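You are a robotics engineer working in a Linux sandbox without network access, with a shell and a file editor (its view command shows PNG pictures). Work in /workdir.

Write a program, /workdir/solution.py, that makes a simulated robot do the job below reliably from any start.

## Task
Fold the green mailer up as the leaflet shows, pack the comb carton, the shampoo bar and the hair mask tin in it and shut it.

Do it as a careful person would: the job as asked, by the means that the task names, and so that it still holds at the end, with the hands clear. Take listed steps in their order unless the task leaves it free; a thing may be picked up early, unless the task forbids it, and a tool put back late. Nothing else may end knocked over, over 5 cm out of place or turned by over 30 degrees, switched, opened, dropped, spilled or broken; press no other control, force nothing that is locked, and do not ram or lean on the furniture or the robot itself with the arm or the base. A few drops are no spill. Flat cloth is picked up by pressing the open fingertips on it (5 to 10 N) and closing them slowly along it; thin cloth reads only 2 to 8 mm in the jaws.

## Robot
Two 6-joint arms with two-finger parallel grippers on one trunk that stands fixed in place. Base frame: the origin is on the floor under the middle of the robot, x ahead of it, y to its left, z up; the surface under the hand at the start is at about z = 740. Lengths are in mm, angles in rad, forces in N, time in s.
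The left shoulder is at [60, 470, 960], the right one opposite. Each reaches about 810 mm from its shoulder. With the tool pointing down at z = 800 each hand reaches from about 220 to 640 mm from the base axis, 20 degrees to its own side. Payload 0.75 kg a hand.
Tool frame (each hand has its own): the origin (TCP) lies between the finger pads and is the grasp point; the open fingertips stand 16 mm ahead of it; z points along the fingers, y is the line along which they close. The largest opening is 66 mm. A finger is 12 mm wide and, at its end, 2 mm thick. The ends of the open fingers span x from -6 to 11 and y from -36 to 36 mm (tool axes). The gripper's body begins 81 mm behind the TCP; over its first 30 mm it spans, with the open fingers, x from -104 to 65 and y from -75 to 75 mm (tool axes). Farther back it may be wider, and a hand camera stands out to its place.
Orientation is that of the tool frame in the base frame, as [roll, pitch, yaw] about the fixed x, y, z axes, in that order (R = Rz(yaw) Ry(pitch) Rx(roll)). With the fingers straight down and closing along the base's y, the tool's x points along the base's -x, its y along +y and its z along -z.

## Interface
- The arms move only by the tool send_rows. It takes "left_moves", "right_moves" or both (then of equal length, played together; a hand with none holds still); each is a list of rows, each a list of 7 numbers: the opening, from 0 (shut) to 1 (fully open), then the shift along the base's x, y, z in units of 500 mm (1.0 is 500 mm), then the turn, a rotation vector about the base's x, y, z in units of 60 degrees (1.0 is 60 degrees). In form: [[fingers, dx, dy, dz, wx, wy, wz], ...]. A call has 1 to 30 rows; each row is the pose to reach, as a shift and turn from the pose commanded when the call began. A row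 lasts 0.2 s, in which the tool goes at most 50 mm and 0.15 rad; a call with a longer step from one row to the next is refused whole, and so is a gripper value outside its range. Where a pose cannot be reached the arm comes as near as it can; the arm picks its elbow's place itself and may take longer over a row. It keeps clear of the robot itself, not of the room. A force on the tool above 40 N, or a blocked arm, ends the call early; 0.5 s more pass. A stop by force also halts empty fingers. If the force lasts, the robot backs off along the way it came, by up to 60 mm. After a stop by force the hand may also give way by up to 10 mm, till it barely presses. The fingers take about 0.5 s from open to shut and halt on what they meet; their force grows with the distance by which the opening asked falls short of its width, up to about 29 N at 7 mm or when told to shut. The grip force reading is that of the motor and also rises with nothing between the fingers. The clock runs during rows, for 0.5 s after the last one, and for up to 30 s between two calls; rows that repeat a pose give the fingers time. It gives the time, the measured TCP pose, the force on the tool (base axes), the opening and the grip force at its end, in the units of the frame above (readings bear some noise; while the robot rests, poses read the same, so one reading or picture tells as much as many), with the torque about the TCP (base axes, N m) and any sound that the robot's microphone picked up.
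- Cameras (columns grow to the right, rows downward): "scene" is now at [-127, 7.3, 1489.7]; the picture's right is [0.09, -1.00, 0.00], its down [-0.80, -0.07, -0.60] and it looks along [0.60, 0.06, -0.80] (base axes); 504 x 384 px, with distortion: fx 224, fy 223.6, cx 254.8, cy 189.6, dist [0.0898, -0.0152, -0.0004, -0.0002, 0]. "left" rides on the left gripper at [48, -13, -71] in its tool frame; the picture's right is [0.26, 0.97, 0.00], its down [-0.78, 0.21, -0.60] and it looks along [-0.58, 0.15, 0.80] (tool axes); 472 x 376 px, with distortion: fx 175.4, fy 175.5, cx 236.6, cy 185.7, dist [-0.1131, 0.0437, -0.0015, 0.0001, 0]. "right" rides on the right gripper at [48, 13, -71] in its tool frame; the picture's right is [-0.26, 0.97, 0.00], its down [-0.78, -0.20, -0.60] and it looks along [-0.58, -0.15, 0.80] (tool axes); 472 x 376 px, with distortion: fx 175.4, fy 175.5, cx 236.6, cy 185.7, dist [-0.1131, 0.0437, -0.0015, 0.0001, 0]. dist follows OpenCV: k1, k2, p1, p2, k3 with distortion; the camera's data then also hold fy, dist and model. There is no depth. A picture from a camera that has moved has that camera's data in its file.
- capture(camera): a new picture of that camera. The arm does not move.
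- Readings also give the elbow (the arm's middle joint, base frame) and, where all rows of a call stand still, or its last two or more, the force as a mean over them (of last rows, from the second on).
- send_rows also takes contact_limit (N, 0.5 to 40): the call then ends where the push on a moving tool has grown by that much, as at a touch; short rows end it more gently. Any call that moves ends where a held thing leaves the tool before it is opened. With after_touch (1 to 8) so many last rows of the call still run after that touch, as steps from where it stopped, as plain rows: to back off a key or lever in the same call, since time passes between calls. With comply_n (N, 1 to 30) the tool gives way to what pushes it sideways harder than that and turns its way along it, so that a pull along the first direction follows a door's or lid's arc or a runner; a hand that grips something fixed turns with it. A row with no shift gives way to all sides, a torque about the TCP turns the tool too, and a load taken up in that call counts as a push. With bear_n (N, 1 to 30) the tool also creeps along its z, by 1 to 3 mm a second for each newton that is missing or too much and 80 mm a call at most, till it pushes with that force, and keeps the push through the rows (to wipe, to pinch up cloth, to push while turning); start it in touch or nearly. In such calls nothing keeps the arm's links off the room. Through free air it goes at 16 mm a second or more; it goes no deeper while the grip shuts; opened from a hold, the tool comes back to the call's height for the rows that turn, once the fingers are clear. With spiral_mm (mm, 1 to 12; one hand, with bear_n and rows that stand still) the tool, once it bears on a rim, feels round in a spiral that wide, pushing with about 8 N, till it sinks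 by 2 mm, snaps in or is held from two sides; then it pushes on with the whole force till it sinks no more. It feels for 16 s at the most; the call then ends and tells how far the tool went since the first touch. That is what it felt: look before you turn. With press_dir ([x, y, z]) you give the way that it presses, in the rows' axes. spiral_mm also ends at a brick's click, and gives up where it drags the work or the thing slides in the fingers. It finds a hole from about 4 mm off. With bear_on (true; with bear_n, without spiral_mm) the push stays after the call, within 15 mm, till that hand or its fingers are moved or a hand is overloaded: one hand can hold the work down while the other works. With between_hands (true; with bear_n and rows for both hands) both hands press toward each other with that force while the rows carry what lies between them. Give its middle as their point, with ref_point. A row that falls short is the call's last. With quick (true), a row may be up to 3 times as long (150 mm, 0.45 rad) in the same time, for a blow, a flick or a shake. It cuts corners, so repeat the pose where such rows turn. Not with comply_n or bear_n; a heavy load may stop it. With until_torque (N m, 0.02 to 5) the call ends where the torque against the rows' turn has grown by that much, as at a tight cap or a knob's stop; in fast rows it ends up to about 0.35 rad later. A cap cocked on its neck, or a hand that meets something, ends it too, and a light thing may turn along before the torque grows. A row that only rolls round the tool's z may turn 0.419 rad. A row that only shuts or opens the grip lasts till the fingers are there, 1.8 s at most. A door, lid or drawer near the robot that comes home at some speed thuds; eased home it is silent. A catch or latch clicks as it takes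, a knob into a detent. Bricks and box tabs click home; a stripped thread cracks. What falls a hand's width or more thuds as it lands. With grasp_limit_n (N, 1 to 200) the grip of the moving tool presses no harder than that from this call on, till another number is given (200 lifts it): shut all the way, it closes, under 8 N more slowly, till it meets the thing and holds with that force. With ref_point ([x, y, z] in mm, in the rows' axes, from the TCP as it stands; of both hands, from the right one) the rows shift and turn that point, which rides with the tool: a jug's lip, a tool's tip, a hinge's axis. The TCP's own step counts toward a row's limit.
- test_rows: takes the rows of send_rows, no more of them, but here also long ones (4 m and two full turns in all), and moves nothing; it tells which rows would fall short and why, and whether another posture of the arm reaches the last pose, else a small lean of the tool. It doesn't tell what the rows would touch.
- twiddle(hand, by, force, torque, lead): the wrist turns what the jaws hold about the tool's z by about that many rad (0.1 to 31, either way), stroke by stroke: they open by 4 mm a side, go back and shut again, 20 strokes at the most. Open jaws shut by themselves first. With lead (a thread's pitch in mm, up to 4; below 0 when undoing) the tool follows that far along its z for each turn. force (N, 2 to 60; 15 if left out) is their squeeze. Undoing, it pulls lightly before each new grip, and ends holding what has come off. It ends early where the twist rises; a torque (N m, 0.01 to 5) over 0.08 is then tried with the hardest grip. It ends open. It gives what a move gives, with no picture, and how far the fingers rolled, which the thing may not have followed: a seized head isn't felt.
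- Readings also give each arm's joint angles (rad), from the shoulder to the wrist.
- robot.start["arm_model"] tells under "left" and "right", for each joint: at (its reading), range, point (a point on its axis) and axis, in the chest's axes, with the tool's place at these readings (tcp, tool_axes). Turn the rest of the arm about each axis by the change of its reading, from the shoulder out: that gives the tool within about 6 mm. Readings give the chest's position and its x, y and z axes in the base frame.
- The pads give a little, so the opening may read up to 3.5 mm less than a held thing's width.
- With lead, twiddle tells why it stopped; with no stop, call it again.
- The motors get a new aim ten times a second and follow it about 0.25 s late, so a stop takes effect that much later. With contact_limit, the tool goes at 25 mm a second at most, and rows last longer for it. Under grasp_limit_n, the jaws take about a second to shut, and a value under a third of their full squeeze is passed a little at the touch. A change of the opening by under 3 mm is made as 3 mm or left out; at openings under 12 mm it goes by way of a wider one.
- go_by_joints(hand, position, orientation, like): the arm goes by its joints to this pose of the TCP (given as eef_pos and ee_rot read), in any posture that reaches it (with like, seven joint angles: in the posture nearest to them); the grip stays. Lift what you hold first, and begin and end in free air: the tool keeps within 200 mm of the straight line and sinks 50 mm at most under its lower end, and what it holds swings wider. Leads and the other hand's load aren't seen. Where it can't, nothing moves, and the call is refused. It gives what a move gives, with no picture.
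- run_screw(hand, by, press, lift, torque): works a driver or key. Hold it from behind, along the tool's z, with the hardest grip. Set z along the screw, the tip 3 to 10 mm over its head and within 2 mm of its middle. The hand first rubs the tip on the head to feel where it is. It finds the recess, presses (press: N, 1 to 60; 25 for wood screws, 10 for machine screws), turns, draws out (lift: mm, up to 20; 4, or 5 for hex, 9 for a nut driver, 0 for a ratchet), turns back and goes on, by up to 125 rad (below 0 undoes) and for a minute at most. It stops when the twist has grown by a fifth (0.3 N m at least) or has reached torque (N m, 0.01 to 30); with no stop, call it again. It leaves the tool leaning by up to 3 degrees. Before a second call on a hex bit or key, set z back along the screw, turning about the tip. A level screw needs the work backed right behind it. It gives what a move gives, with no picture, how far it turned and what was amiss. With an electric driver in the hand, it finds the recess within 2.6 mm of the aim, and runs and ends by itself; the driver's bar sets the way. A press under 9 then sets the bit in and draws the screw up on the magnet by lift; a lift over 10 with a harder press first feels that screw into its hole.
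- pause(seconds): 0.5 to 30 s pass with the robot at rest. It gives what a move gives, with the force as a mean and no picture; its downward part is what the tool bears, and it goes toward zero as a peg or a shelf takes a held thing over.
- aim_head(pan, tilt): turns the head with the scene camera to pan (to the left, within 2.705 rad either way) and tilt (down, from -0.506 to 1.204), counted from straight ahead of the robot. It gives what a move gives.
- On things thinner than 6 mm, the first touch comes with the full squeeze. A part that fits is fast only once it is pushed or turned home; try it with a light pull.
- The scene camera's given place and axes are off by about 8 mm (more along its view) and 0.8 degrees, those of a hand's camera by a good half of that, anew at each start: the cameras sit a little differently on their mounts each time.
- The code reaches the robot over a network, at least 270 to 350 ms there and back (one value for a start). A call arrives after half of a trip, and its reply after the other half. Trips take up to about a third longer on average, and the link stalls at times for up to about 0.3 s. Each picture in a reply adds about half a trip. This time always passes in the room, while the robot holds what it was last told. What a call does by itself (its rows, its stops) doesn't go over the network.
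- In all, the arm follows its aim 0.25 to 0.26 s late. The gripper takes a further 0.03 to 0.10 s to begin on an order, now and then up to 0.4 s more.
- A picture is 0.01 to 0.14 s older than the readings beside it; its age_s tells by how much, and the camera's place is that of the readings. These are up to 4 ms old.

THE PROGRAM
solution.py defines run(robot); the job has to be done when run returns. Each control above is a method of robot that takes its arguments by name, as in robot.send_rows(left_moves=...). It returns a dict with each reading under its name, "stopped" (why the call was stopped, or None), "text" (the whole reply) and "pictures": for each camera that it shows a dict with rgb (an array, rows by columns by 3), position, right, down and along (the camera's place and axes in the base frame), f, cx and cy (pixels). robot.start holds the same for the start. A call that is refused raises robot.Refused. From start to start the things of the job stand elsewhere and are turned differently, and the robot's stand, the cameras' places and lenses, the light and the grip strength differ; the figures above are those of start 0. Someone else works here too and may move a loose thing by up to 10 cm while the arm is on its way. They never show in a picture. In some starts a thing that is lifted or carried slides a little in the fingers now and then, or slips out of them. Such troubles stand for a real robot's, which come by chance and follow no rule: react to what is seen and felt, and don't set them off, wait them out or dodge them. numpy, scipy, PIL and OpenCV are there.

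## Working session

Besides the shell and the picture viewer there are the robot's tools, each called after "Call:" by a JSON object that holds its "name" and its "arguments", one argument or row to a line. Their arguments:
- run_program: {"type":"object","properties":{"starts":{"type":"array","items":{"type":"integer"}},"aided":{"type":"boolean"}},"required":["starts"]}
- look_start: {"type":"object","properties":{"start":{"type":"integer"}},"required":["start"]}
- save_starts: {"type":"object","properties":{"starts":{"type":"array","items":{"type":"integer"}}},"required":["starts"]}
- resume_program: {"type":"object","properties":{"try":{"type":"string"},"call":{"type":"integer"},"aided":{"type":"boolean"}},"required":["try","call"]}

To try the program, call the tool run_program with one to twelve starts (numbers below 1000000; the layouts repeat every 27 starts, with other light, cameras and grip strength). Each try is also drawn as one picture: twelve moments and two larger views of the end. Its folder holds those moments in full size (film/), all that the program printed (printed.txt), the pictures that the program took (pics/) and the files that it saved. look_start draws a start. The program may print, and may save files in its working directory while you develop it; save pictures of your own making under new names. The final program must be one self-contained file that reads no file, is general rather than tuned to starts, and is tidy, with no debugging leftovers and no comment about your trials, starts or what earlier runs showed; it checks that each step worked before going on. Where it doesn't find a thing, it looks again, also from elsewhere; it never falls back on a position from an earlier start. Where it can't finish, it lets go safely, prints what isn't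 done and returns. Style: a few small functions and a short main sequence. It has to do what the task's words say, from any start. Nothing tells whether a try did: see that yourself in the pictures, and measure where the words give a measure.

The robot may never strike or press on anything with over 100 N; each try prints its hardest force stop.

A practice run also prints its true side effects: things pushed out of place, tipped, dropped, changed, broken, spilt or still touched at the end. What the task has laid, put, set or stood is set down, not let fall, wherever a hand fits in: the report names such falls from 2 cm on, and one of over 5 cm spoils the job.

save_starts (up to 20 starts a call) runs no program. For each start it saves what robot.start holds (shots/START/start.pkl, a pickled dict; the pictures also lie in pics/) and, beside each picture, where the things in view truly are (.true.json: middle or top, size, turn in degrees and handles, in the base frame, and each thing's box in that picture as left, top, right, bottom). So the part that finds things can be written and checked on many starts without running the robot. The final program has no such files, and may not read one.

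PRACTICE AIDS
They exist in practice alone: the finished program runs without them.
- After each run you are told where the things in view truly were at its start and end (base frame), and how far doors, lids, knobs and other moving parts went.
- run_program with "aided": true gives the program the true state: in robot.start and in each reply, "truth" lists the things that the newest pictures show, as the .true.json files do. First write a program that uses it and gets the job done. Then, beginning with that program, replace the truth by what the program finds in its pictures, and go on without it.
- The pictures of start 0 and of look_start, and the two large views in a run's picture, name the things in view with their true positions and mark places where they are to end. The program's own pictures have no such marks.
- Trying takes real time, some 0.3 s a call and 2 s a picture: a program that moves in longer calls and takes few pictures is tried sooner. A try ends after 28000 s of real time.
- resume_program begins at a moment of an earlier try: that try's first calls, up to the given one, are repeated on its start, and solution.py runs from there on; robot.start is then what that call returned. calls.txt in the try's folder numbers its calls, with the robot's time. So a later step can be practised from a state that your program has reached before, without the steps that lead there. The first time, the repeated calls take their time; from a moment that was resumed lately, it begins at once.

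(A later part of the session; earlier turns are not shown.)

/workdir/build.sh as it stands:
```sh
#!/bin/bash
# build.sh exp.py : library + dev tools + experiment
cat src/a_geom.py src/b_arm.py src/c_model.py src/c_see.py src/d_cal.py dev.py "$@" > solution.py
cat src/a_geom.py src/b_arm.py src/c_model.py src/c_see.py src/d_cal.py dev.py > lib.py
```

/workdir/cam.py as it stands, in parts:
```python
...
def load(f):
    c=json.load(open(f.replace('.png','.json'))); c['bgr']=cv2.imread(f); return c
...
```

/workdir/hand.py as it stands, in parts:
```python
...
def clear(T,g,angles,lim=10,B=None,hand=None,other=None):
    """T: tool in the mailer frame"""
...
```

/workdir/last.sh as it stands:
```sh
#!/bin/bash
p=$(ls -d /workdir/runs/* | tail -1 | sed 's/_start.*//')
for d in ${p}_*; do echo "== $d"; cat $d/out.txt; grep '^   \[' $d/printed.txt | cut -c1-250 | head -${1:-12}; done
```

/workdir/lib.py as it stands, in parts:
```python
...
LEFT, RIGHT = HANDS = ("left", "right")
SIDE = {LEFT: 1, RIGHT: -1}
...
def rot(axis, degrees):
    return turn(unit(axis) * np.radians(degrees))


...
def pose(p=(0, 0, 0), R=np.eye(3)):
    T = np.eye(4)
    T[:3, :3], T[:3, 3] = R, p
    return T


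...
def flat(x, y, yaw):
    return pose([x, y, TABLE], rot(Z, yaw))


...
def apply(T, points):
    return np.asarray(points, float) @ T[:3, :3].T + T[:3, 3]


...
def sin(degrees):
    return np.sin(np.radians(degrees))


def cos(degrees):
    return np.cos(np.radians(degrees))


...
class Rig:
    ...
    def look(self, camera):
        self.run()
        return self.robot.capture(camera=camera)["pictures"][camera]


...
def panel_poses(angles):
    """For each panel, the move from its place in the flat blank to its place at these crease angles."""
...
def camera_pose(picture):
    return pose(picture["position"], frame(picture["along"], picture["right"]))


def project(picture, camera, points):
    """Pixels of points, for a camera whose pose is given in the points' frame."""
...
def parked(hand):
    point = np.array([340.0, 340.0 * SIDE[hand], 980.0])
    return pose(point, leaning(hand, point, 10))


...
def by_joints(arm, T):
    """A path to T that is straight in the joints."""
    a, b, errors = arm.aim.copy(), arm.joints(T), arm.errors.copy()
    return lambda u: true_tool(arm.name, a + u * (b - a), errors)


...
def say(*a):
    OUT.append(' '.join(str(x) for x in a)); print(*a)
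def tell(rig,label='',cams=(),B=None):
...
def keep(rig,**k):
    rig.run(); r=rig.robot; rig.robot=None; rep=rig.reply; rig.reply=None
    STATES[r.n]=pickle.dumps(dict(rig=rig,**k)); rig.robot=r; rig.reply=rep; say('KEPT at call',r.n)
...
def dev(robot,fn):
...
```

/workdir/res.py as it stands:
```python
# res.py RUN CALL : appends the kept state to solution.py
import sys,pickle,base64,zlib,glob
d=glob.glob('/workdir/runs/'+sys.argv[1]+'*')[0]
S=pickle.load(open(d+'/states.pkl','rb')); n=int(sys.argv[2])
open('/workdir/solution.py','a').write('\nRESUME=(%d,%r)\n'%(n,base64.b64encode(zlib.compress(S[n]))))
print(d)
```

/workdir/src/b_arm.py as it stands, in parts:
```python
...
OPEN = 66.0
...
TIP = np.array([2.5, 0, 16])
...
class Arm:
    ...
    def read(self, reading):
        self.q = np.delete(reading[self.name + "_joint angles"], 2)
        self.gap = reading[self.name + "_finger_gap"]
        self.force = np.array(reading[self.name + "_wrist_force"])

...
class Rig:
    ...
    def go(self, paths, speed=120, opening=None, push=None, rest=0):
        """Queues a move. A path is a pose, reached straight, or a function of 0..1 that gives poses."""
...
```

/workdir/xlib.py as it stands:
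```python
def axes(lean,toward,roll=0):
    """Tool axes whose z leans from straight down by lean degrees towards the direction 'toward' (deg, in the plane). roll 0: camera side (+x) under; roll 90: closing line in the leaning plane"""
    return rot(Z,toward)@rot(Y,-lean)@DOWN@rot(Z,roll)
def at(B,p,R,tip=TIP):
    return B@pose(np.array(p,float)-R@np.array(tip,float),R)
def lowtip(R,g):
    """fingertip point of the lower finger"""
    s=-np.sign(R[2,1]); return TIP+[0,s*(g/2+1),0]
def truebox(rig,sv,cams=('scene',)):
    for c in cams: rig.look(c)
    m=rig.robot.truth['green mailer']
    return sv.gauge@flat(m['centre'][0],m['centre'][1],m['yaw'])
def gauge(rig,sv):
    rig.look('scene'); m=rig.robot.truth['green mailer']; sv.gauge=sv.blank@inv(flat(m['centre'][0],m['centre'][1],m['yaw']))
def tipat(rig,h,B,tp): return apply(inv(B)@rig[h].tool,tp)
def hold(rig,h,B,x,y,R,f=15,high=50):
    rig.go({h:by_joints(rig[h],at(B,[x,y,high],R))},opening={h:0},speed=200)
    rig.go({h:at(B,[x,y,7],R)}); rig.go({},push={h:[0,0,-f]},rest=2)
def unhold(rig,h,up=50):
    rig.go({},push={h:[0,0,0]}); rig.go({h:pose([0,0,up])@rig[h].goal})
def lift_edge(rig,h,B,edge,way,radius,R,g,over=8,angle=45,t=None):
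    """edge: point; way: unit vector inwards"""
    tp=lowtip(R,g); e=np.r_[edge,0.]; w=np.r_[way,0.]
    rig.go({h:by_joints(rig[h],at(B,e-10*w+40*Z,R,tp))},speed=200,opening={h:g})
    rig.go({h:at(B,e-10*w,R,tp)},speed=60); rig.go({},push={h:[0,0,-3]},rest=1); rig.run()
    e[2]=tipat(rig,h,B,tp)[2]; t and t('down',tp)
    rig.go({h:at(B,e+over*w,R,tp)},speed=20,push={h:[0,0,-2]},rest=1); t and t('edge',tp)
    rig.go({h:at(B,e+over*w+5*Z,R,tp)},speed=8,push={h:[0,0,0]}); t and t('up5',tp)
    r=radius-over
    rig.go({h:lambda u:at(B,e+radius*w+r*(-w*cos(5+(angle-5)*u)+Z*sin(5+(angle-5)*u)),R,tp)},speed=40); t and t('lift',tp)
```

```bash
cd /workdir; python3 - <<'E'
s=open('xlib.py').read()
s=s.replace("""    r=radius-over
    rig.go({h:lambda u:at(B,e+radius*w+r*(-w*cos(5+(angle-5)*u)+Z*sin(5+(angle-5)*u)),R,tp)},speed=40); t and t('lift',tp)
""","""    P=lambda r,a:at(B,e+radius*w+r*(-w*cos(a)+Z*sin(a)),R,tp)
    rig.go({h:lambda u:P(radius-over+(over-4)*u,5+(angle-5)*u)},speed=40); t and t('lift',tp)
    rig.go({h:P(radius+12,angle-3)},speed=60)
    return P
""")
open('xlib.py','w').write(s)
E
cat > e8.py <<'E'
def main(rig,sv):
    B=sv.blank; gauge(rig,sv)
    hold(rig,LEFT,B,-60,190,axes(42,35,0))
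    R=axes(55,175,90); g=50; tp=lowtip(R,g)
    def t(l,tp=tp,c=('right',)):
        tell(rig,l,c,B=B); say('   tip',tipat(rig,RIGHT,B,tp))
    P=lift_edge(rig,RIGHT,B,(143,197),(-1,0),61,R,g,t=t,angle=58)
    rig.go({RIGHT:lambda u:P(73,55-48*u)},speed=80,rest=1); t('off')
    unhold(rig,LEFT); hold(rig,LEFT,B,-60,-40,axes(42,15,0))
    B=truebox(rig,sv)
    keep(rig,sv=sv)
    rig.go({RIGHT:at(B,[104,197,5],R,tp)},speed=40); t('under')
    def S(th): return at(B,apply(panel_poses({'back':th})['back'],[104,197,5]),axes(55,175,90-min(th,90)),tp)
    a=0
    for b in (30,3,60,25,90,55,105,70,118,80):
        rig.go({RIGHT:lambda u:S(a+(b-a)*u)},speed=80,rest=1); a=b; t(b,tp,['scene']+['right','left']*(b in(90,118)))
    rig.go({RIGHT:at(B,[200,70,150],axes(55,175,10),tp)}); t('away',tp,['right','scene'])
    rig.robot.pause(seconds=10); t('later')
    keep(rig,sv=sv)
def run(robot): dev(robot,main)
E
./build.sh xlib.py e8.py; python3 res.py 011 32; python3 -c "
from hand import *
print(axes(55,175,90),axes(55,175,0),lowtip(axes(55,175,90),50))"
```

```text
/workdir/runs/011_start9
[[-0.1 -0.6 -0.8]
 [-1.   0.   0.1]
 [-0.   0.8 -0.6]] [[ 0.6 -0.1 -0.8]
 [-0.  -1.   0.1]
 [-0.8  0.  -0.6]] [  2.5 -26.   16. ]
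```

Call:
{"name": "resume_program", "arguments": {
  "try": "runs/011_start9",
  "call": 32,
  "aided": true
}}

```text
start 9: the program ran to its end; ended at 158 s after 45 calls; force stops 0; side effects: order box is still touched; picture: runs/016_start9/film.png
truly, at the start (base frame, mm): green mailer middle [345.0, -78.0, 741.0], turned -98.0 degrees; comb carton middle [568.0, 249.0, 748.0], turned 157.0 degrees; green mailer inside top [349.0, -79.0, 743.0], turned -98.0 degrees; shampoo bar middle [431.0, 246.0, 750.0], turned 174.0 degrees; hair mask tin middle [485.0, 117.0, 749.0], turned -18.0 degrees; green mailer left inner wall middle [374.0, 126.0, 741.0], turned to 0.0 degrees (shut 90.0, open 0.0); green mailer front wall middle [252.0, -65.0, 741.0], turned to 0.0 degrees (shut 90.0, open 0.0); green mailer back wall middle [439.0, -91.0, 741.0], turned to -0.0 degrees (shut 90.0, open 0.0); green mailer right outer wall middle [327.0, -206.0, 741.0], turned to -0.0 degrees (shut 90.0, open 0.0); green mailer left wall top middle [368.0, 88.0, 741.0], turned to 0.0 degrees (shut 90.0, open 0.0); green mailer right front ear middle [237.0, -180.0, 741.0], turned to -0.0 degrees (shut 90.0, open 0.0); green mailer right back ear middle [421.0, -206.0, 741.0], turned to 0.0 degrees (shut 90.0, open 0.0); green mailer right wall top middle [322.0, -244.0, 741.0], turned to 0.0 degrees (shut 90.0, open 0.0); green mailer left outer wall middle [363.0, 50.0, 741.0], turned to -0.0 degrees (shut 90.0, open 0.0); green mailer left front ear middle [269.0, 50.0, 741.0], turned to -0.0 degrees (shut 90.0, open 0.0); green mailer left back ear middle [453.0, 24.0, 741.0], turned to 0.0 degrees (shut 90.0, open 0.0)
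truly, at the end (base frame, mm): green mailer middle [346.0, -78.0, 741.0], turned -97.0 degrees; comb carton middle [568.0, 249.0, 748.0], turned 157.0 degrees; green mailer inside top [350.0, -78.0, 743.0], turned -97.0 degrees; shampoo bar middle [431.0, 246.0, 750.0], turned 174.0 degrees; hair mask tin middle [485.0, 117.0, 749.0], turned -18.0 degrees; green mailer left front ear middle [267.0, 49.0, 742.0], turned to 0.0 degrees (shut 90.0, open 0.0); green mailer left outer wall middle [361.0, 50.0, 742.0], turned to 0.3 degrees (shut 90.0, open 0.0); green mailer front wall middle [253.0, -67.0, 742.0], turned to 1.2 degrees (shut 90.0, open 0.0); green mailer left wall top middle [366.0, 89.0, 742.0], turned to -0.0 degrees (shut 90.0, open 0.0); green mailer left inner wall middle [371.0, 127.0, 742.0], turned to -0.0 degrees (shut 90.0, open 0.0); green mailer left back ear middle [452.0, 27.0, 742.0], turned to 0.0 degrees (shut 90.0, open 0.0); green mailer back wall middle [440.0, -89.0, 742.0], turned to 0.9 degrees (shut 90.0, open 0.0); green mailer right inner wall middle [322.0, -282.0, 742.0], turned to -0.0 degrees (shut 90.0, open 0.0); green mailer right wall top middle [326.0, -244.0, 742.0], turned to -0.0 degrees (shut 90.0, open 0.0); green mailer right outer wall middle [331.0, -206.0, 742.0], turned to 0.0 degrees (shut 90.0, open 0.0); green mailer right front ear middle [240.0, -182.0, 742.0], turned to 0.0 degrees (shut 90.0, open 0.0)
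truly, parts that move: green mailer left inner wall turns from 90 (shut) to 0 (open) degrees: 0 at the start, 0 to 0 on the way, -0 at the end; green mailer front wall turns from 90 (shut) to 0 (open) degrees: 0 at the start, 0 to 1.6 on the way, 1.2 at the end; green mailer back wall turns from 90 (shut) to 0 (open) degrees: -0 at the start, -0 to 14.8 on the way, 0.9 at the end; green mailer right outer wall turns from 90 (shut) to 0 (open) degrees: -0 at the start, -0 to -0 on the way, 0 at the end; green mailer left wall top turns from 90 (shut) to 0 (open) degrees: 0 at the start, 0 to 0 on the way, -0 at the end; green mailer right front ear turns from 90 (shut) to 0 (open) degrees: -0 at the start, -0 to -0 on the way, 0 at the end; green mailer right back ear turns from 90 (shut) to 0 (open) degrees: 0 at the start, 0 to 0 on the way, -0 at the end; green mailer right wall top turns from 90 (shut) to 0 (open) degrees: 0 at the start, 0 to 0 on the way, -0 at the end
```

```bash
cd /workdir; ./last.sh | sed 's/| l .*| r/| r/'
```

```text
== /workdir/runs/016_start9
[36 89s] down box[345, -78, 742] -98 t0 |  | r [140 198  21] e[ 1 -1  0] F[-2  0  9] g49
   tip [154.6 196.4  -0.4]
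[38 91s] edge box[345, -78, 742] -98 t0 |  | r [128 204  22] e[8 6 1] F[-12 -10  12] g50
   tip [143.5 202.5   0.3]
[40 94s] up5 box[345, -78, 742] -98 t0 |  | r [129 202  21] e[ 9  4 -4] F[ 10  -3 -11] g50
   tip [143.9 200.4   0.1]
[42 96s] lift box[346, -79, 742] -97 t0 | rw56 | r [102 203  73] e[5 5 4] F[-3 -6 -2] g50
   tip [116.7 202.1  51.7]
[44 99s] off box[346, -79, 742] -97 t0 | rw25 | r [139 197  30] e[-1 -1  0] F[-11  -1   6] g50
   tip [154.  196.1   8.3]
KEPT at call 46
[48 107s] under box[345, -78, 741] -97 t0 | rw25 | r [ 90 198  25] e[ 1  0 -1] F[-11  -5   7] g50
   tip [105.2 197.1   4. ]
[50 110s] 30 box[345, -79, 743] -98 t2 | F1 B14 lid8 rw42 | r [ 92 166  86] e[ 2  1 -6] F[ 15   2 -10] g50
   tip [106.4 177.8  67.8]
[52 113s] 3 box[346, -78, 741] -97 t0 | F1 rw28 | r [ 90 196  32] e[ 1  0 -1] F[-12  -2   6] g50
   tip [105.2 196.4  11.3]
[54 117s] 60 box[346, -78, 741] -97 t0 | F1 rw28 | r [ 95 103 131] e[ 1  0 -2] F[12  4 -7] g50
   tip [104.8 124.5 120.4]
[56 120s] 25 box[346, -78, 741] -97 t0 | F1 rw28 | r [ 90 171  81] e[ 0 -2 -2] F[-12  -1   4] g50
   tip [104.5 181.   61.5]
[60 124s] 90 box[346, -78, 741] -97 t0 | F1 | r [103  29 138] e[ 1 -1 -2] F[12  3 -6] g50
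   tip [104.9  54.7 137.6]
[62 129s] 55 box[346, -78, 741] -97 t0 | F1 rw28 | r [ 94 115 128] e[ 1  0 -1] F[-11  -3   3] g50
   tip [104.8 135.3 115.5]
[64 132s] 105 box[346, -78, 741] -97 t0 | F1 | r [103  -6 132] e[ 1  0 -2] F[11  4 -8] g50
   tip [104.9  20.4 132.4]
[66 135s] 70 box[346, -78, 741] -97 t0 | F1 rw28 | r [ 97  78 138] e[ 0 -1 -1] F[-11  -4   2] g50
   tip [104.  101.6 130.9]
[70 139s] 118 box[346, -78, 741] -97 t0 | F1 | r [102 -36 118] e[ 0 -1 -3] F[5 0 2] g50
   tip [104.3  -9.8 118.3]
[72 143s] 80 box[346, -78, 741] -97 t0 | F1 | r [ 99  54 141] e[ 0  0 -1] F[-11  -3   2] g50
   tip [103.9  79.5 137.5]
[75 145s] away box[346, -78, 741] -97 t0 | F1 | r [195  44 153] e[ 0 -1 -1] F[11  4 -7] g50
   tip [199.7  69.2 148.9]
[77 157s] later box[346, -78, 741] -97 t0 | F1 | r [195  44 153] e[ 0 -1 -1] F[11  4 -7] g50
   tip [199.7  69.2 148.9]
KEPT at call 77
```

```bash
cd /workdir; cat > e9.py <<'E'
def main(rig,sv):
    B=truebox(rig,sv)
    unhold(rig,LEFT); hold(rig,LEFT,B,-50,190,axes(42,35,0),f=20)
    R=axes(55,175,90); g=50; tp=lowtip(R,g)
    def t(l,c=()):
        tell(rig,l,c,B=B); 
        say('    ',rig.robot.truth['right lid wing']['now'])
    rig.go({RIGHT:at(B,[122,197,5],R,tp)},speed=40); t('under',['right'])
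    def S(th): return at(B,apply(panel_poses({'right wing':th})['right wing'],[122,197,-1]),axes(55-max(0,th-70)*.3,175,90),tp)
    a=8
    for b in (70,20,90,30,90,None,30,110,40,130,50,150,60,170,70,None):
        if b is None: rig.robot.pause(seconds=10); t('pause'); continue
        rig.go({RIGHT:lambda u:S(a+(b-a)*u)},speed=80,rest=1); a=b; t(b,['right'])
    keep(rig,sv=sv)
def run(robot): dev(robot,main)
E
./build.sh xlib.py e9.py; python3 res.py 016 46
```

```text
/workdir/runs/016_start9
```

Call:
{"name": "resume_program", "arguments": {
  "try": "runs/016_start9",
  "call": 46,
  "aided": true
}}

```text
start 9: the program ran to its end; ended at 169 s after 33 calls; force stops 0; side effects: order box lid is still touched; picture: runs/017_start9/film.png
truly, at the start (base frame, mm): green mailer middle [345.0, -78.0, 741.0], turned -98.0 degrees; comb carton middle [568.0, 249.0, 748.0], turned 157.0 degrees; green mailer inside top [349.0, -79.0, 743.0], turned -98.0 degrees; shampoo bar middle [431.0, 246.0, 750.0], turned 174.0 degrees; hair mask tin middle [485.0, 117.0, 749.0], turned -18.0 degrees; green mailer left inner wall middle [374.0, 126.0, 741.0], turned to 0.0 degrees (shut 90.0, open 0.0); green mailer front wall middle [252.0, -65.0, 741.0], turned to 0.0 degrees (shut 90.0, open 0.0); green mailer back wall middle [439.0, -91.0, 741.0], turned to -0.0 degrees (shut 90.0, open 0.0); green mailer right outer wall middle [327.0, -206.0, 741.0], turned to -0.0 degrees (shut 90.0, open 0.0); green mailer left wall top middle [368.0, 88.0, 741.0], turned to 0.0 degrees (shut 90.0, open 0.0); green mailer right front ear middle [237.0, -180.0, 741.0], turned to -0.0 degrees (shut 90.0, open 0.0); green mailer right back ear middle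 [421.0, -206.0, 741.0], turned to 0.0 degrees (shut 90.0, open 0.0); green mailer right wall top middle [322.0, -244.0, 741.0], turned to 0.0 degrees (shut 90.0, open 0.0); green mailer left outer wall middle [363.0, 50.0, 741.0], turned to -0.0 degrees (shut 90.0, open 0.0); green mailer left front ear middle [269.0, 50.0, 741.0], turned to -0.0 degrees (shut 90.0, open 0.0); green mailer left back ear middle [453.0, 24.0, 741.0], turned to 0.0 degrees (shut 90.0, open 0.0)
truly, at the end (base frame, mm): green mailer middle [346.0, -79.0, 742.0], turned -97.0 degrees; comb carton middle [568.0, 249.0, 748.0], turned 157.0 degrees; green mailer inside top [350.0, -80.0, 743.0], turned -97.0 degrees; shampoo bar middle [431.0, 246.0, 750.0], turned 174.0 degrees; hair mask tin middle [485.0, 117.0, 749.0], turned -18.0 degrees; green mailer right lid wing middle [521.0, -185.0, 768.0], turned to 88.7 degrees (shut 90.0, open 0.0); green mailer left lid wing middle [546.0, 4.0, 742.0], turned to 0.1 degrees (shut 90.0, open 0.0); green mailer lid middle [531.0, -104.0, 741.0], turned to 0.0 degrees (shut 90.0, open 0.0); green mailer back wall middle [439.0, -91.0, 742.0], turned to -0.0 degrees (shut 90.0, open 0.0); green mailer left back ear middle [453.0, 24.0, 742.0], turned to 0.0 degrees (shut 90.0, open 0.0); green mailer tuck flap middle [620.0, -115.0, 742.0], turned to 0.0 degrees (shut 90.0, open 0.0); green mailer right back ear middle [423.0, -207.0, 742.0], turned to 0.0 degrees (shut 90.0, open 0.0); green mailer left outer wall middle [362.0, 49.0, 742.0], turned to 0.0 degrees (shut 90.0, open 0.0); green mailer right outer wall middle [329.0, -207.0, 742.0], turned to -0.0 degrees (shut 90.0, open 0.0); green mailer left wall top middle [368.0, 87.0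, 742.0], turned to -0.0 degrees (shut 90.0, open 0.0); green mailer right wall top middle [324.0, -245.0, 742.0], turned to -0.0 degrees (shut 90.0, open 0.0)
truly, parts that move: green mailer left inner wall turns from 90 (shut) to 0 (open) degrees: 0 at the start, 0 to 0 on the way, -0 at the end; green mailer front wall turns from 90 (shut) to 0 (open) degrees: 0 at the start, 0 to 0 on the way, 0 at the end; green mailer back wall turns from 90 (shut) to 0 (open) degrees: -0 at the start, -0 to -0 on the way, -0 at the end; green mailer right outer wall turns from 90 (shut) to 0 (open) degrees: -0 at the start, -0 to -0 on the way, -0 at the end; green mailer left wall top turns from 90 (shut) to 0 (open) degrees: 0 at the start, 0 to 0 on the way, -0 at the end; green mailer right front ear turns from 90 (shut) to 0 (open) degrees: -0 at the start, -0 to -0 on the way, -0 at the end; green mailer right back ear turns from 90 (shut) to 0 (open) degrees: 0 at the start, 0 to 0 on the way, 0 at the end; green mailer right wall top turns from 90 (shut) to 0 (open) degrees: 0 at the start, 0 to 0 on the way, -0 at the end
```

```bash
cd /workdir; ./last.sh | sed 's/| l .*| r/| r/' | grep -v '^     '
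```

```text
== /workdir/runs/017_start9
[49 111s] under box[346, -79, 742] -98 t0 | rw25 | r [109 200  26] e[ 2  1 -1] F[-11  -4   6] g50
[51 113s] 70 box[346, -79, 742] -98 t0 | rw63 | r [ 87 199  56] e[ 4  1 -4] F[  0  -3 -11] g50
[53 115s] 20 box[346, -79, 742] -98 t0 | rw30 | r [106 198  34] e[ 0 -1  0] F[3 2 3] g50
[55 118s] 90 box[346, -79, 742] -98 t0 | rw85 | r [ 71 199  57] e[ 3  0 -4] F[ 0 -3 -9] g50
[57 120s] 30 box[346, -79, 742] -98 t0 | rw43 | r [104 198  39] e[ 1 -1 -1] F[-2  2  5] g50
[59 122s] 90 box[346, -79, 742] -98 t0 | rw83 | r [ 72 199  57] e[ 4  1 -4] F[ 0 -3 -8] g50
[60 133s] pause box[346, -79, 742] -98 t0 | rw87 | r [ 72 199  57] e[ 4  1 -4] F[ 0 -3 -8] g50
[62 135s] 30 box[346, -79, 742] -98 t0 | rw50 | r [104 198  39] e[ 1  0 -1] F[2 1 4] g50
[64 138s] 110 box[346, -79, 742] -98 t0 | rw107 | r [ 54 200  57] e[ 2  2 -1] F[-12  -7   6] g50
[66 140s] 40 box[346, -79, 742] -98 t0 | rw56 | r [ 99 198  45] e[ 0 -1 -1] F[0 1 4] g50
[68 143s] 130 box[346, -79, 742] -98 t0 | rw126 | r [ 40 200  50] e[2 1 0] F[-14  -9   6] g50
[70 145s] 50 box[346, -79, 742] -98 t0 | rw65 | r [ 95 197  50] e[ 0 -1 -1] F[3 1 4] g50
[72 148s] 150 box[346, -79, 742] -98 t0 | rw145 | r [ 29 200  38] e[3 1 1] F[-16 -10   4] g50
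[74 151s] 60 box[346, -79, 742] -98 t0 | rw77 | r [ 90 198  55] e[ 0 -1 -1] F[3 1 4] g50
[76 154s] 170 box[346, -79, 742] -98 t0 | rw165 | r [ 21 201  24] e[2 2 2] F[-15 -11   5] g50
[78 157s] 70 box[346, -79, 742] -98 t0 | rw88 | r [ 84 196  59] e[ 1 -2 -1] F[0 1 5] g50
[79 168s] pause box[346, -79, 742] -97 t0 | rw88 | r [ 84 196  59] e[ 1 -2 -1] F[0 1 5] g50
KEPT at call 79
```

```bash
cd /workdir; cat > e9.py <<'E'
def main(rig,sv):
    B=truebox(rig,sv,())  if 0 else sv.gauge@flat(346,-79,-97.5)
    R=axes(55,175,90); g=50; tp=lowtip(R,g)
    def t(l,c=()):
        tell(rig,l,c,B=B); 
    def S(th): return at(B,apply(panel_poses({'right wing':th})['right wing'],[122,197,-1]),axes(55-max(0,th-70)*.3,175,90),tp)
    a=70
    for b in (170,-3,80,170,-10,80,170,-30,80,170,-30,-30,80,-30,185,-10,80,-30):
        if b<0: rig.robot.pause(seconds=-b); t('pause'); continue
        rig.go({RIGHT:lambda u:S(a+(b-a)*u)},speed=80,rest=1); a=b; t(b,['right'] if b==185 or rig.robot.n<82 else [])
    keep(rig,sv=sv)
def run(robot): dev(robot,main)
E
./build.sh xlib.py e9.py; python3 res.py 017 79
```

```text
/workdir/runs/017_start9
```

Call:
{"name": "resume_program", "arguments": {
  "try": "runs/017_start9",
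  "call": 79,
  "aided": true
}}

```text
start 9: the program ran to its end; ended at 373 s after 20 calls; force stops 0; side effects: order box lid is still touched; picture: runs/018_start9/film.png
truly, at the start (base frame, mm): green mailer middle [345.0, -78.0, 741.0], turned -98.0 degrees; comb carton middle [568.0, 249.0, 748.0], turned 157.0 degrees; green mailer inside top [349.0, -79.0, 743.0], turned -98.0 degrees; shampoo bar middle [431.0, 246.0, 750.0], turned 174.0 degrees; hair mask tin middle [485.0, 117.0, 749.0], turned -18.0 degrees; green mailer left inner wall middle [374.0, 126.0, 741.0], turned to 0.0 degrees (shut 90.0, open 0.0); green mailer front wall middle [252.0, -65.0, 741.0], turned to 0.0 degrees (shut 90.0, open 0.0); green mailer back wall middle [439.0, -91.0, 741.0], turned to -0.0 degrees (shut 90.0, open 0.0); green mailer right outer wall middle [327.0, -206.0, 741.0], turned to -0.0 degrees (shut 90.0, open 0.0); green mailer left wall top middle [368.0, 88.0, 741.0], turned to 0.0 degrees (shut 90.0, open 0.0); green mailer right front ear middle [237.0, -180.0, 741.0], turned to -0.0 degrees (shut 90.0, open 0.0); green mailer right back ear middle [421.0, -206.0, 741.0], turned to 0.0 degrees (shut 90.0, open 0.0); green mailer right wall top middle [322.0, -244.0, 741.0], turned to 0.0 degrees (shut 90.0, open 0.0); green mailer left outer wall middle [363.0, 50.0, 741.0], turned to -0.0 degrees (shut 90.0, open 0.0); green mailer left front ear middle [269.0, 50.0, 741.0], turned to -0.0 degrees (shut 90.0, open 0.0); green mailer left back ear middle [453.0, 24.0, 741.0], turned to 0.0 degrees (shut 90.0, open 0.0)
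truly, at the end (base frame, mm): green mailer middle [346.0, -79.0, 742.0], turned -97.0 degrees; comb carton middle [568.0, 249.0, 748.0], turned 157.0 degrees; green mailer inside top [350.0, -80.0, 743.0], turned -97.0 degrees; shampoo bar middle [431.0, 246.0, 750.0], turned 174.0 degrees; hair mask tin middle [485.0, 117.0, 749.0], turned -18.0 degrees; green mailer right lid wing middle [522.0, -178.0, 767.0], turned to 103.7 degrees (shut 90.0, open 0.0); green mailer left lid wing middle [546.0, 4.0, 742.0], turned to 0.1 degrees (shut 90.0, open 0.0); green mailer lid middle [532.0, -103.0, 741.0], turned to 0.0 degrees (shut 90.0, open 0.0); green mailer back wall middle [440.0, -91.0, 742.0], turned to -0.0 degrees (shut 90.0, open 0.0); green mailer left back ear middle [453.0, 24.0, 742.0], turned to 0.1 degrees (shut 90.0, open 0.0); green mailer tuck flap middle [620.0, -115.0, 742.0], turned to 0.0 degrees (shut 90.0, open 0.0); green mailer right back ear middle [423.0, -207.0, 742.0], turned to 0.0 degrees (shut 90.0, open 0.0); green mailer left outer wall middle [362.0, 49.0, 742.0], turned to 0.0 degrees (shut 90.0, open 0.0); green mailer right outer wall middle [329.0, -207.0, 742.0], turned to -0.0 degrees (shut 90.0, open 0.0); green mailer left wall top middle [367.0, 87.0, 742.0], turned to -0.0 degrees (shut 90.0, open 0.0); green mailer right wall top middle [324.0, -246.0, 742.0], turned to -0.0 degrees (shut 90.0, open 0.0)
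truly, parts that move: green mailer left inner wall turns from 90 (shut) to 0 (open) degrees: 0 at the start, 0 to 0 on the way, 0 at the end; green mailer front wall turns from 90 (shut) to 0 (open) degrees: 0 at the start, 0 to 0 on the way, 0 at the end; green mailer back wall turns from 90 (shut) to 0 (open) degrees: -0 at the start, -0 to -0 on the way, -0 at the end; green mailer right outer wall turns from 90 (shut) to 0 (open) degrees: -0 at the start, -0 to -0 on the way, -0 at the end; green mailer left wall top turns from 90 (shut) to 0 (open) degrees: 0 at the start, 0 to 0 on the way, -0 at the end; green mailer right front ear turns from 90 (shut) to 0 (open) degrees: -0 at the start, -0 to -0 on the way, 0 at the end; green mailer right back ear turns from 90 (shut) to 0 (open) degrees: 0 at the start, 0 to 0 on the way, 0 at the end; green mailer right wall top turns from 90 (shut) to 0 (open) degrees: 0 at the start, 0 to 0 on the way, -0 at the end
```

```bash
cd /workdir; ./last.sh | sed 's/| l .*| r/| r/' | grep -v '^     '; python3 -c "
import pickle
L=pickle.load(open('runs/018_start9/log.pkl','rb'))
print([(o['t'],[t['now'] for t in o['truth'] if 'right lid w' in t['name']]) for n,name,k,o in L if 't' in o])
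"
```

```text
== /workdir/runs/018_start9
[81 171s] 170 box[346, -79, 742] -97 t0 | rw165 | r [ 20 200  23] e[1 1 1] F[-15 -10   5] g50
[82 175s] pause box[346, -79, 742] -97 t0 | rw166 | r [ 20 200  23] e[1 1 1] F[-15 -10   5] g50
[83 178s] 80 box[346, -79, 742] -97 t0 | rw97 | r [ 76 196  58] e[ 1 -2 -3] F[3 2 2] g50
[84 180s] 170 box[346, -79, 742] -97 t0 | rw166 | r [ 21 199  23] e[1 0 1] F[-15 -10   4] g50
[85 191s] pause box[346, -79, 742] -97 t0 | rw167 | r [ 21 199  23] e[1 0 1] F[-15 -10   4] g50
[86 193s] 80 box[346, -79, 742] -97 t0 | rw99 | r [ 76 196  56] e[ 1 -2 -5] F[4 3 1] g50
[87 195s] 170 box[346, -79, 742] -97 t0 | rw164 | r [ 21 199  24] e[1 0 2] F[-16 -10   4] g50
[88 226s] pause box[346, -79, 742] -97 t0 | rw168 | r [ 21 199  24] e[1 0 2] F[-16 -10   4] g50
[89 228s] 80 box[346, -79, 742] -97 t0 | rw99 | r [ 76 197  57] e[ 0 -2 -4] F[4 2 2] g50
[90 231s] 170 box[346, -79, 742] -97 t0 | rw164 | r [ 21 200  23] e[1 1 1] F[-15 -10   4] g50
[91 262s] pause box[346, -79, 742] -97 t0 | rw168 | r [ 21 200  23] e[1 1 1] F[-15 -10   4] g50
[92 292s] pause box[346, -79, 742] -97 t0 | rw171 | r [ 21 200  23] e[1 1 1] F[-15 -10   4] g50
[93 295s] 80 box[346, -79, 742] -97 t0 | rw102 | r [ 76 196  55] e[ 1 -3 -6] F[5 3 1] g50
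[94 326s] pause box[346, -79, 742] -97 t0 | rw102 | r [ 76 196  55] e[ 1 -3 -6] F[5 3 1] g50
[96 328s] 185 box[346, -79, 742] -97 t0 | rw172 | r [ 18 201  17] e[1 2 7] F[-20 -16  12] g50
[97 340s] pause box[346, -79, 742] -97 t0 | rw172 | r [ 18 201  17] e[1 2 7] F[-20 -16  12] g50
[98 342s] 80 box[346, -79, 742] -97 t0 | rw103 | r [ 75 197  57] e[-1 -1 -4] F[4 2 3] g50
[99 373s] pause box[346, -79, 742] -97 t0 | rw103 | r [ 75 197  57] e[-1 -1 -4] F[4 2 3] g50
KEPT at call 99
[(170.8, [165.8]), (175.2, [166.4]), (177.5, [97.4]), (179.8, [166.1]), (190.7, [167.2]), (193.0, [99.1]), (195.3, [164.8]), (226.1, [168.0]), (228.4, [99.7]), (230.7, [164.8]), (261.6, [168.7]), (292.4, [171.0]), (294.8, [102.7]), (325.6, [102.7]), (328.1, [172.0]), (339.5, [172.0]), (342.0, [103.8]), (372.9, [103.7])]
```

```bash
cd /workdir; cat >> xlib.py <<'E'
def on(angles,name,p): return apply(panel_poses(angles)[name],p)
def E(lean,toward,roll,tilt=0):
    return axes(lean,toward,roll)@rot(X,tilt)
def drag(rig,h,B,G,p=(20,0),f=8):
    R=axes(0,90+25*SIDE[h]*0,-90)
    rig.go({h:by_joints(rig[h],at(B,[*p,50],R))},opening={h:OPEN},speed=200)
    rig.go({h:at(B,[*p,4],R)}); rig.go({},push={h:[0,0,-f]},rest=2)
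    rig.go({h:at(G,[*p,4],R)},speed=50,rest=1); unhold(rig,h)
def park(rig,h): rig.go({h:by_joints(rig[h],parked(h))},speed=200)
STATION=flat(350,-75,-90)
E
cat > e10.py <<'E'
def front_axes(u): return axes(50-25*u,-20+50*u,-6+26*u)
def outer_tip(R,g): return TIP+[0,-np.sign(R[1,1])*(g/2),0]
def low_corner(R,g): return outer_tip(R,g)+[-5*np.sign(R[2,0]),0,0]
def main(rig,sv):
    B=sv.blank; gauge(rig,sv)
    drag(rig,RIGHT,B,STATION); park(rig,RIGHT); B=truebox(rig,sv); tell(rig,'dragged',B=B)
    hold(rig,RIGHT,B,15,35,axes(45,180,0))
    keep(rig,sv=sv)
    h=LEFT; g=60; R=front_axes(0); tp=low_corner(R,g)
    def t(l,c=('left',)):
        tell(rig,l,c,B=B); say('   tip',tipat(rig,h,B,tp))
    P=lambda r,a,u=0: at(B,[-35,-59-r*cos(a),z0+r*sin(a)],front_axes(u),tp)
    z0=40; rig.go({h:by_joints(rig[h],P(81,0))},speed=200,opening={h:g})
    z0=0; rig.go({h:P(81,0)},speed=60); rig.go({},push={h:[0,0,-3]},rest=1); t('down')
    z0=tipat(rig,h,B,tp)[2]
    rig.go({h:P(63,0)},speed=20,push={h:[0,0,-2]},rest=1); t('edge')
    rig.go({h:P(63,5)},speed=8,push={h:[0,0,0]}); t('up5')
    rig.go({h:lambda u:P(63+2*u,5+35*u,u*.3)},speed=40); t('40')
    rig.go({h:lambda u:P(65,40+45*u,.3+.7*u)},speed=40,rest=5); t('85')
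    rig.go({h:lambda u:P(65+20*min(1,4*u),85-55*u,1)},speed=60); t('off')
    rig.go({h:P(52,25,1)},speed=60); t('in')
    z0=1.5
    rig.go({h:lambda u:P(52,25+120*u,1)},speed=60,rest=20); t('145')
    rig.go({h:lambda u:P(52,145-80*u,1)},speed=60,rest=3); t('rel')
    rig.go({h:pose([0,0,80])@rig[h].goal}); t('up',['left','right','scene'])
    keep(rig,sv=sv)
def run(robot): dev(robot,main)
E
cat > chk.py <<'E'
from hand import *
exec(open('e10.py').read())
B=STATION; TR=at(I,[15,35,3],axes(45,180,0)); g=60; tp=low_corner(front_axes(0),g); print(tp,front_axes(0)*10)
print(clear(TR,0,{'front':150},B=B,hand=RIGHT), clear(at(I,[20,0,3],axes(0,90,-90)),66,{},B=B,hand=RIGHT))
for r,a,u,w in((81,0,0,0),(71,0,0,0),(71,40,.3,40),(71,85,1,85),(85,30,1,48),(52,25,1,48),(52,90,1,92),(52,145,1,148)):
    T=at(I,[-35,-59-r*cos(a),r*sin(a)],front_axes(u),tp)
    print(a,apply(T,tp*[1,-1,1]),clear(T,g,{'front':w},lim=6,B=B,hand=LEFT,other=(TR,0)))
E
./build.sh xlib.py e10.py; python3 res.py 011 32; python3 chk.py
```

```text
/workdir/runs/011_start9
[  7.5 -30.   16. ] [[-6.4  2.8  7.2]
 [ 1.2  9.6 -2.6]
 [-7.6 -0.8 -6.4]]
['fing-floor 4', 'fing-front 0', 'fing-right front ear 2', 'rail-front 9', 'rail-right front ear 7', 'cam-front 8', 'cam-right front ear 6', 'margin 0.52'] ['margin 0.50']
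0 [-18.4 -82.5  -4.8] ['fing-floor 4', 'fing-front 0', 'fing-platform 193', 'rail-platform 188', 'cam-left front ear 3', 'cam-left outer 3', 'cam-table 6', 'margin 0.41', 'other 90']
0 [-18.4 -72.5  -4.8] ['fing-floor 0', 'fing-front 0', 'rail-platform 198', 'cam-left front ear 4', 'cam-left outer 3', 'cam-table 6', 'margin 0.40', 'other 84']
40 [-28.4 -53.8  46.9] ['fing-front 6', 'margin 0.32', 'other 73']
85 [-47.1  -7.1  79.4] ['margin 0.49', 'other 56']
30 [-47.1 -74.5  51.2] ['fing-platform 164', 'rail-platform 156', 'cam-platform 192', 'margin 0.38', 'other 89']
25 [-47.1 -48.   30.6] ['fing-front 2', 'fing-platform 191', 'rail-platform 177', 'margin 0.35', 'other 77']
90 [-47.1  -0.9  60.7] ['fing-front 2', 'margin 0.45', 'other 41']
145 [-47.1  41.7  38.5] ['margin 0.46', 'other 11']
```

```bash
cd /workdir; sed -i 's/axes(50-25\*u,-20+50\*u,-6+26\*u)/axes(45-12*u,-20+22*u,12)/; s/g=60/g=44/; s/B,15,35,axes(45,180,0)/B,35,35,axes(42,185,0)/' e10.py; sed -i 's/g=60/g=44/; s/\[15,35,3\],axes(45,180,0)/[35,35,3],axes(42,185,0)/' chk.py; ./build.sh xlib.py e10.py; python3 res.py 011 32; python3 chk.py
```

```text
/workdir/runs/011_start9
[  7.5 -22.   16. ] [[-5.8  4.7  6.6]
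 [ 4.3  8.7 -2.4]
 [-6.9  1.5 -7.1]]
['fing-floor 5', 'fing-front 9', 'fing-right front ear 8', 'margin 0.54'] ['margin 0.50']
0 [ -14.2 -101.8    6.5] ['fing-platform 185', 'rail-platform 178', 'margin 0.45', 'other 105']
0 [-14.2 -91.8   6.5] ['fing-front 4', 'fing-platform 195', 'rail-platform 188', 'margin 0.44', 'other 99']
40 [-18.4 -73.1  51.7] ['margin 0.43', 'other 77']
85 [-28.8 -21.9  75.7] ['margin 0.41', 'other 64']
30 [-28.8 -89.3  47.5] ['fing-platform 180', 'rail-platform 175', 'margin 0.24', 'other 96']
25 [-28.8 -62.8  27. ] ['fing-front 0', 'rail-platform 194', 'margin 0.25', 'other 83']
90 [-28.8 -15.7  57. ] ['fing-front 0', 'margin 0.39', 'other 66']
145 [-28.8  26.9  34.8] ['margin 0.44', 'other 36']
```

Call:
{"name": "resume_program", "arguments": {
  "try": "runs/011_start9",
  "call": 32,
  "aided": true
}}

```text
start 9: the program ran to its end; ended at 131 s after 27 calls; force stops 0; side effects: order box is still touched; picture: runs/019_start9/film.png
truly, at the start (base frame, mm): green mailer middle [345.0, -78.0, 741.0], turned -98.0 degrees; comb carton middle [568.0, 249.0, 748.0], turned 157.0 degrees; green mailer inside top [349.0, -79.0, 743.0], turned -98.0 degrees; shampoo bar middle [431.0, 246.0, 750.0], turned 174.0 degrees; hair mask tin middle [485.0, 117.0, 749.0], turned -18.0 degrees; green mailer left inner wall middle [374.0, 126.0, 741.0], turned to 0.0 degrees (shut 90.0, open 0.0); green mailer front wall middle [252.0, -65.0, 741.0], turned to 0.0 degrees (shut 90.0, open 0.0); green mailer back wall middle [439.0, -91.0, 741.0], turned to -0.0 degrees (shut 90.0, open 0.0); green mailer right outer wall middle [327.0, -206.0, 741.0], turned to -0.0 degrees (shut 90.0, open 0.0); green mailer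 left wall top middle [368.0, 88.0, 741.0], turned to 0.0 degrees (shut 90.0, open 0.0); green mailer right front ear middle [237.0, -180.0, 741.0], turned to -0.0 degrees (shut 90.0, open 0.0); green mailer right back ear middle [421.0, -206.0, 741.0], turned to 0.0 degrees (shut 90.0, open 0.0); green mailer right wall top middle [322.0, -244.0, 741.0], turned to 0.0 degrees (shut 90.0, open 0.0); green mailer left outer wall middle [363.0, 50.0, 741.0], turned to -0.0 degrees (shut 90.0, open 0.0); green mailer left front ear middle [269.0, 50.0, 741.0], turned to -0.0 degrees (shut 90.0, open 0.0); green mailer left back ear middle [453.0, 24.0, 741.0], turned to 0.0 degrees (shut 90.0, open 0.0)
truly, at the end (base frame, mm): green mailer middle [357.0, -70.0, 741.0], turned -98.0 degrees; comb carton middle [568.0, 249.0, 748.0], turned 157.0 degrees; green mailer inside top [361.0, -70.0, 743.0], turned -98.0 degrees; shampoo bar middle [431.0, 246.0, 750.0], turned 174.0 degrees; hair mask tin middle [485.0, 117.0, 749.0], turned -18.0 degrees; green mailer back wall middle [451.0, -82.0, 741.0], turned to 0.0 degrees (shut 90.0, open 0.0); green mailer right outer wall middle [340.0, -197.0, 742.0], turned to 0.0 degrees (shut 90.0, open 0.0); green mailer right back ear middle [434.0, -197.0, 742.0], turned to 0.0 degrees (shut 90.0, open 0.0); green mailer right wall top middle [335.0, -236.0, 742.0], turned to -0.0 degrees (shut 90.0, open 0.0); green mailer front wall middle [264.0, -57.0, 742.0], turned to -0.0 degrees (shut 90.0, open 0.0); green mailer right front ear middle [249.0, -173.0, 742.0], turned to 0.0 degrees (shut 90.0, open 0.0); green mailer right inner wall middle [330.0, -274.0, 742.0], turned to -0.0 degrees (shut 90.0, open 0.0); green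 mailer lid middle [543.0, -94.0, 741.0], turned to -0.0 degrees (shut 90.0, open 0.0); green mailer right lid wing middle [529.0, -202.0, 742.0], turned to 0.0 degrees (shut 90.0, open 0.0); green mailer left front ear middle [280.0, 58.0, 742.0], turned to 0.0 degrees (shut 90.0, open 0.0); green mailer left back ear middle [465.0, 33.0, 742.0], turned to 0.0 degrees (shut 90.0, open 0.0)
truly, parts that move: green mailer left inner wall turns from 90 (shut) to 0 (open) degrees: 0 at the start, 0 to 0 on the way, -0 at the end; green mailer front wall turns from 90 (shut) to 0 (open) degrees: 0 at the start, 0 to 0 on the way, -0 at the end; green mailer back wall turns from 90 (shut) to 0 (open) degrees: -0 at the start, -0 to -0 on the way, 0 at the end; green mailer right outer wall turns from 90 (shut) to 0 (open) degrees: -0 at the start, -0 to -0 on the way, 0 at the end; green mailer left wall top turns from 90 (shut) to 0 (open) degrees: 0 at the start, 0 to 0 on the way, -0 at the end; green mailer right front ear turns from 90 (shut) to 0 (open) degrees: -0 at the start, -0 to -0 on the way, 0 at the end; green mailer right back ear turns from 90 (shut) to 0 (open) degrees: 0 at the start, 0 to 0 on the way, 0 at the end; green mailer right wall top turns from 90 (shut) to 0 (open) degrees: 0 at the start, 0 to 0 on the way, -0 at the end
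```

```bash
cd /workdir; ./last.sh | sed 's/| r .*//' 
```

```text
== /workdir/runs/019_start9
[36 89s] dragged box[355, -71, 742] -97 t0 | 
KEPT at call 37
[39 101s] down box[356, -70, 741] -97 t0 |  | l [ -23 -123   10] e[-1  0  3] F[-1  4 14] g44 
   tip [ -35.9 -140.1    3. ]
[41 104s] edge box[356, -70, 741] -97 t0 |  | l [ -20 -113    9] e[ 1 -8  0] F[-13  13  10] g44 
   tip [ -33.8 -130.     2.8]
[43 106s] up5 box[357, -70, 741] -98 t0 |  | l [ -23 -107   13] e[-1 -3 -2] F[  6 -11 -10] g44 
   tip [ -36.3 -124.4    6.3]
[45 108s] 40 box[357, -70, 741] -98 t0 |  | l [-24 -91  49] e[ 0  0 -2] F[ 0  1 -8] g44 
   tip [ -35.3 -109.2   42.8]
[47 112s] 85 box[357, -70, 741] -98 t0 |  | l [-29 -45  71] e[-1 -1 -2] F[-10  14   2] g44 
   tip [-36.2 -65.6  65.6]
[49 115s] off box[357, -70, 741] -98 t0 |  | l [ -29 -113   50] e[-1 -1 -1] F[ 3 -4  4] g44 
   tip [ -35.8 -133.3   44.5]
[51 117s] in box[357, -70, 741] -98 t0 |  | l [-29 -87  29] e[-1 -2 -1] F[-8 12  5] g44 
   tip [ -36.2 -107.7   24.1]
[53 124s] 145 box[357, -70, 741] -98 t0 |  | l [-30   5  35] e[-2  0 -1] F[-10  11   4] g44 
   tip [-37.1 -16.1  30.2]
[55 128s] rel box[357, -70, 741] -98 t0 |  | l [-29 -60  53] e[-1  0 -1] F[ 10 -15  -8] g44 
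   tip [-36.  -81.1  47.8]
[59 130s] up box[357, -70, 741] -98 t0 |  | l [-28 -61 130] e[ 0  0 -3] F[-2  2 -9] g44 
   tip [-35.5 -81.4 125.2]
KEPT at call 59
```

```bash
cd /workdir; python3 - <<'E'
import cv2,glob,numpy as np
fs=sorted(glob.glob('runs/019_start9/pics/*left.png'))[:3]
ims=[cv2.resize(cv2.imread(f)[90:260,130:340],None,fx=2.4,fy=2.4,interpolation=cv2.INTER_CUBIC) for f in fs]
im=np.hstack(ims); im=(255*(im/255.)**.6).astype(np.uint8); cv2.imwrite('v/a.png',im); print(fs)
E
```

```text
['runs/019_start9/pics/054_left.png', 'runs/019_start9/pics/056_left.png', 'runs/019_start9/pics/058_left.png']
```

View /workdir/v/a.png

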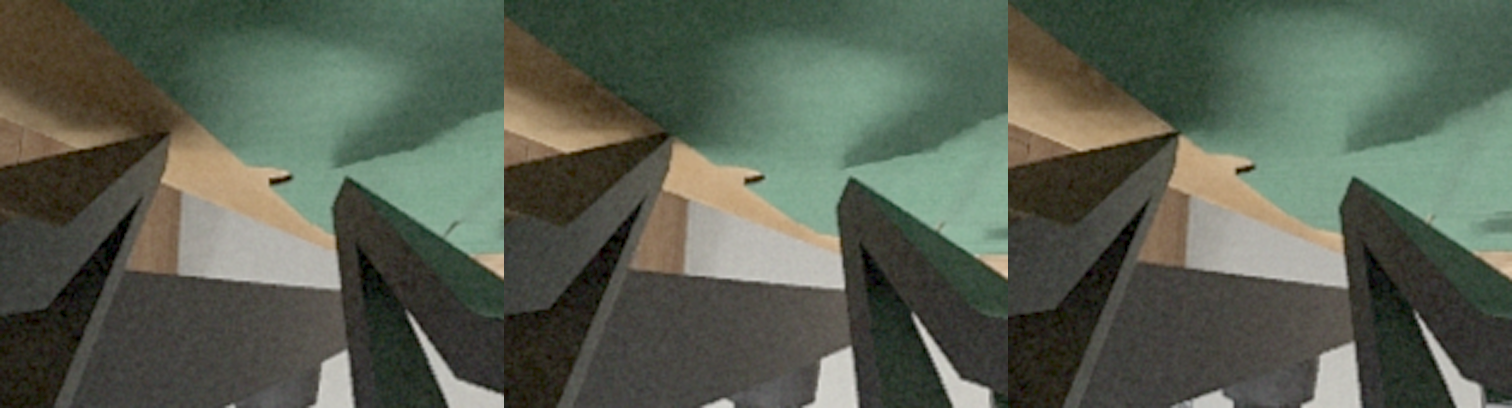

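```bash
cd /workdir; cat > lf.py <<'E'
from lib import *
import pickle
tiles=[]
for s in range(27):
    st=pickle.load(open(f'shots/{s}/start.pkl','rb')); p=st['pictures']['scene']; C=camera_pose(p)
    xs=np.arange(860,560,-2.); ys=np.arange(200,-450,-2.)
    P=np.stack([*np.meshgrid(xs,ys,indexing='ij'),np.full((len(xs),len(ys)),740.)],-1)
    uv=project(p,C,P).astype(np.float32); im=cv2.remap(p['rgb'],uv[...,0],uv[...,1],cv2.INTER_LINEAR)[...,::-1].copy()
    for x in (700,650): im[int((860-x)/2),::4]=(255,0,0)
    cv2.putText(im,str(s),(2,14),0,.5,(0,0,255)); tiles.append(im)
tiles+=[tiles[0]*0]
cv2.imwrite('v/a.png',np.vstack([np.hstack(tiles[i:i+4]) for i in range(0,28,4)]))
E
python3 lf.py
```

```text
(no output)
```

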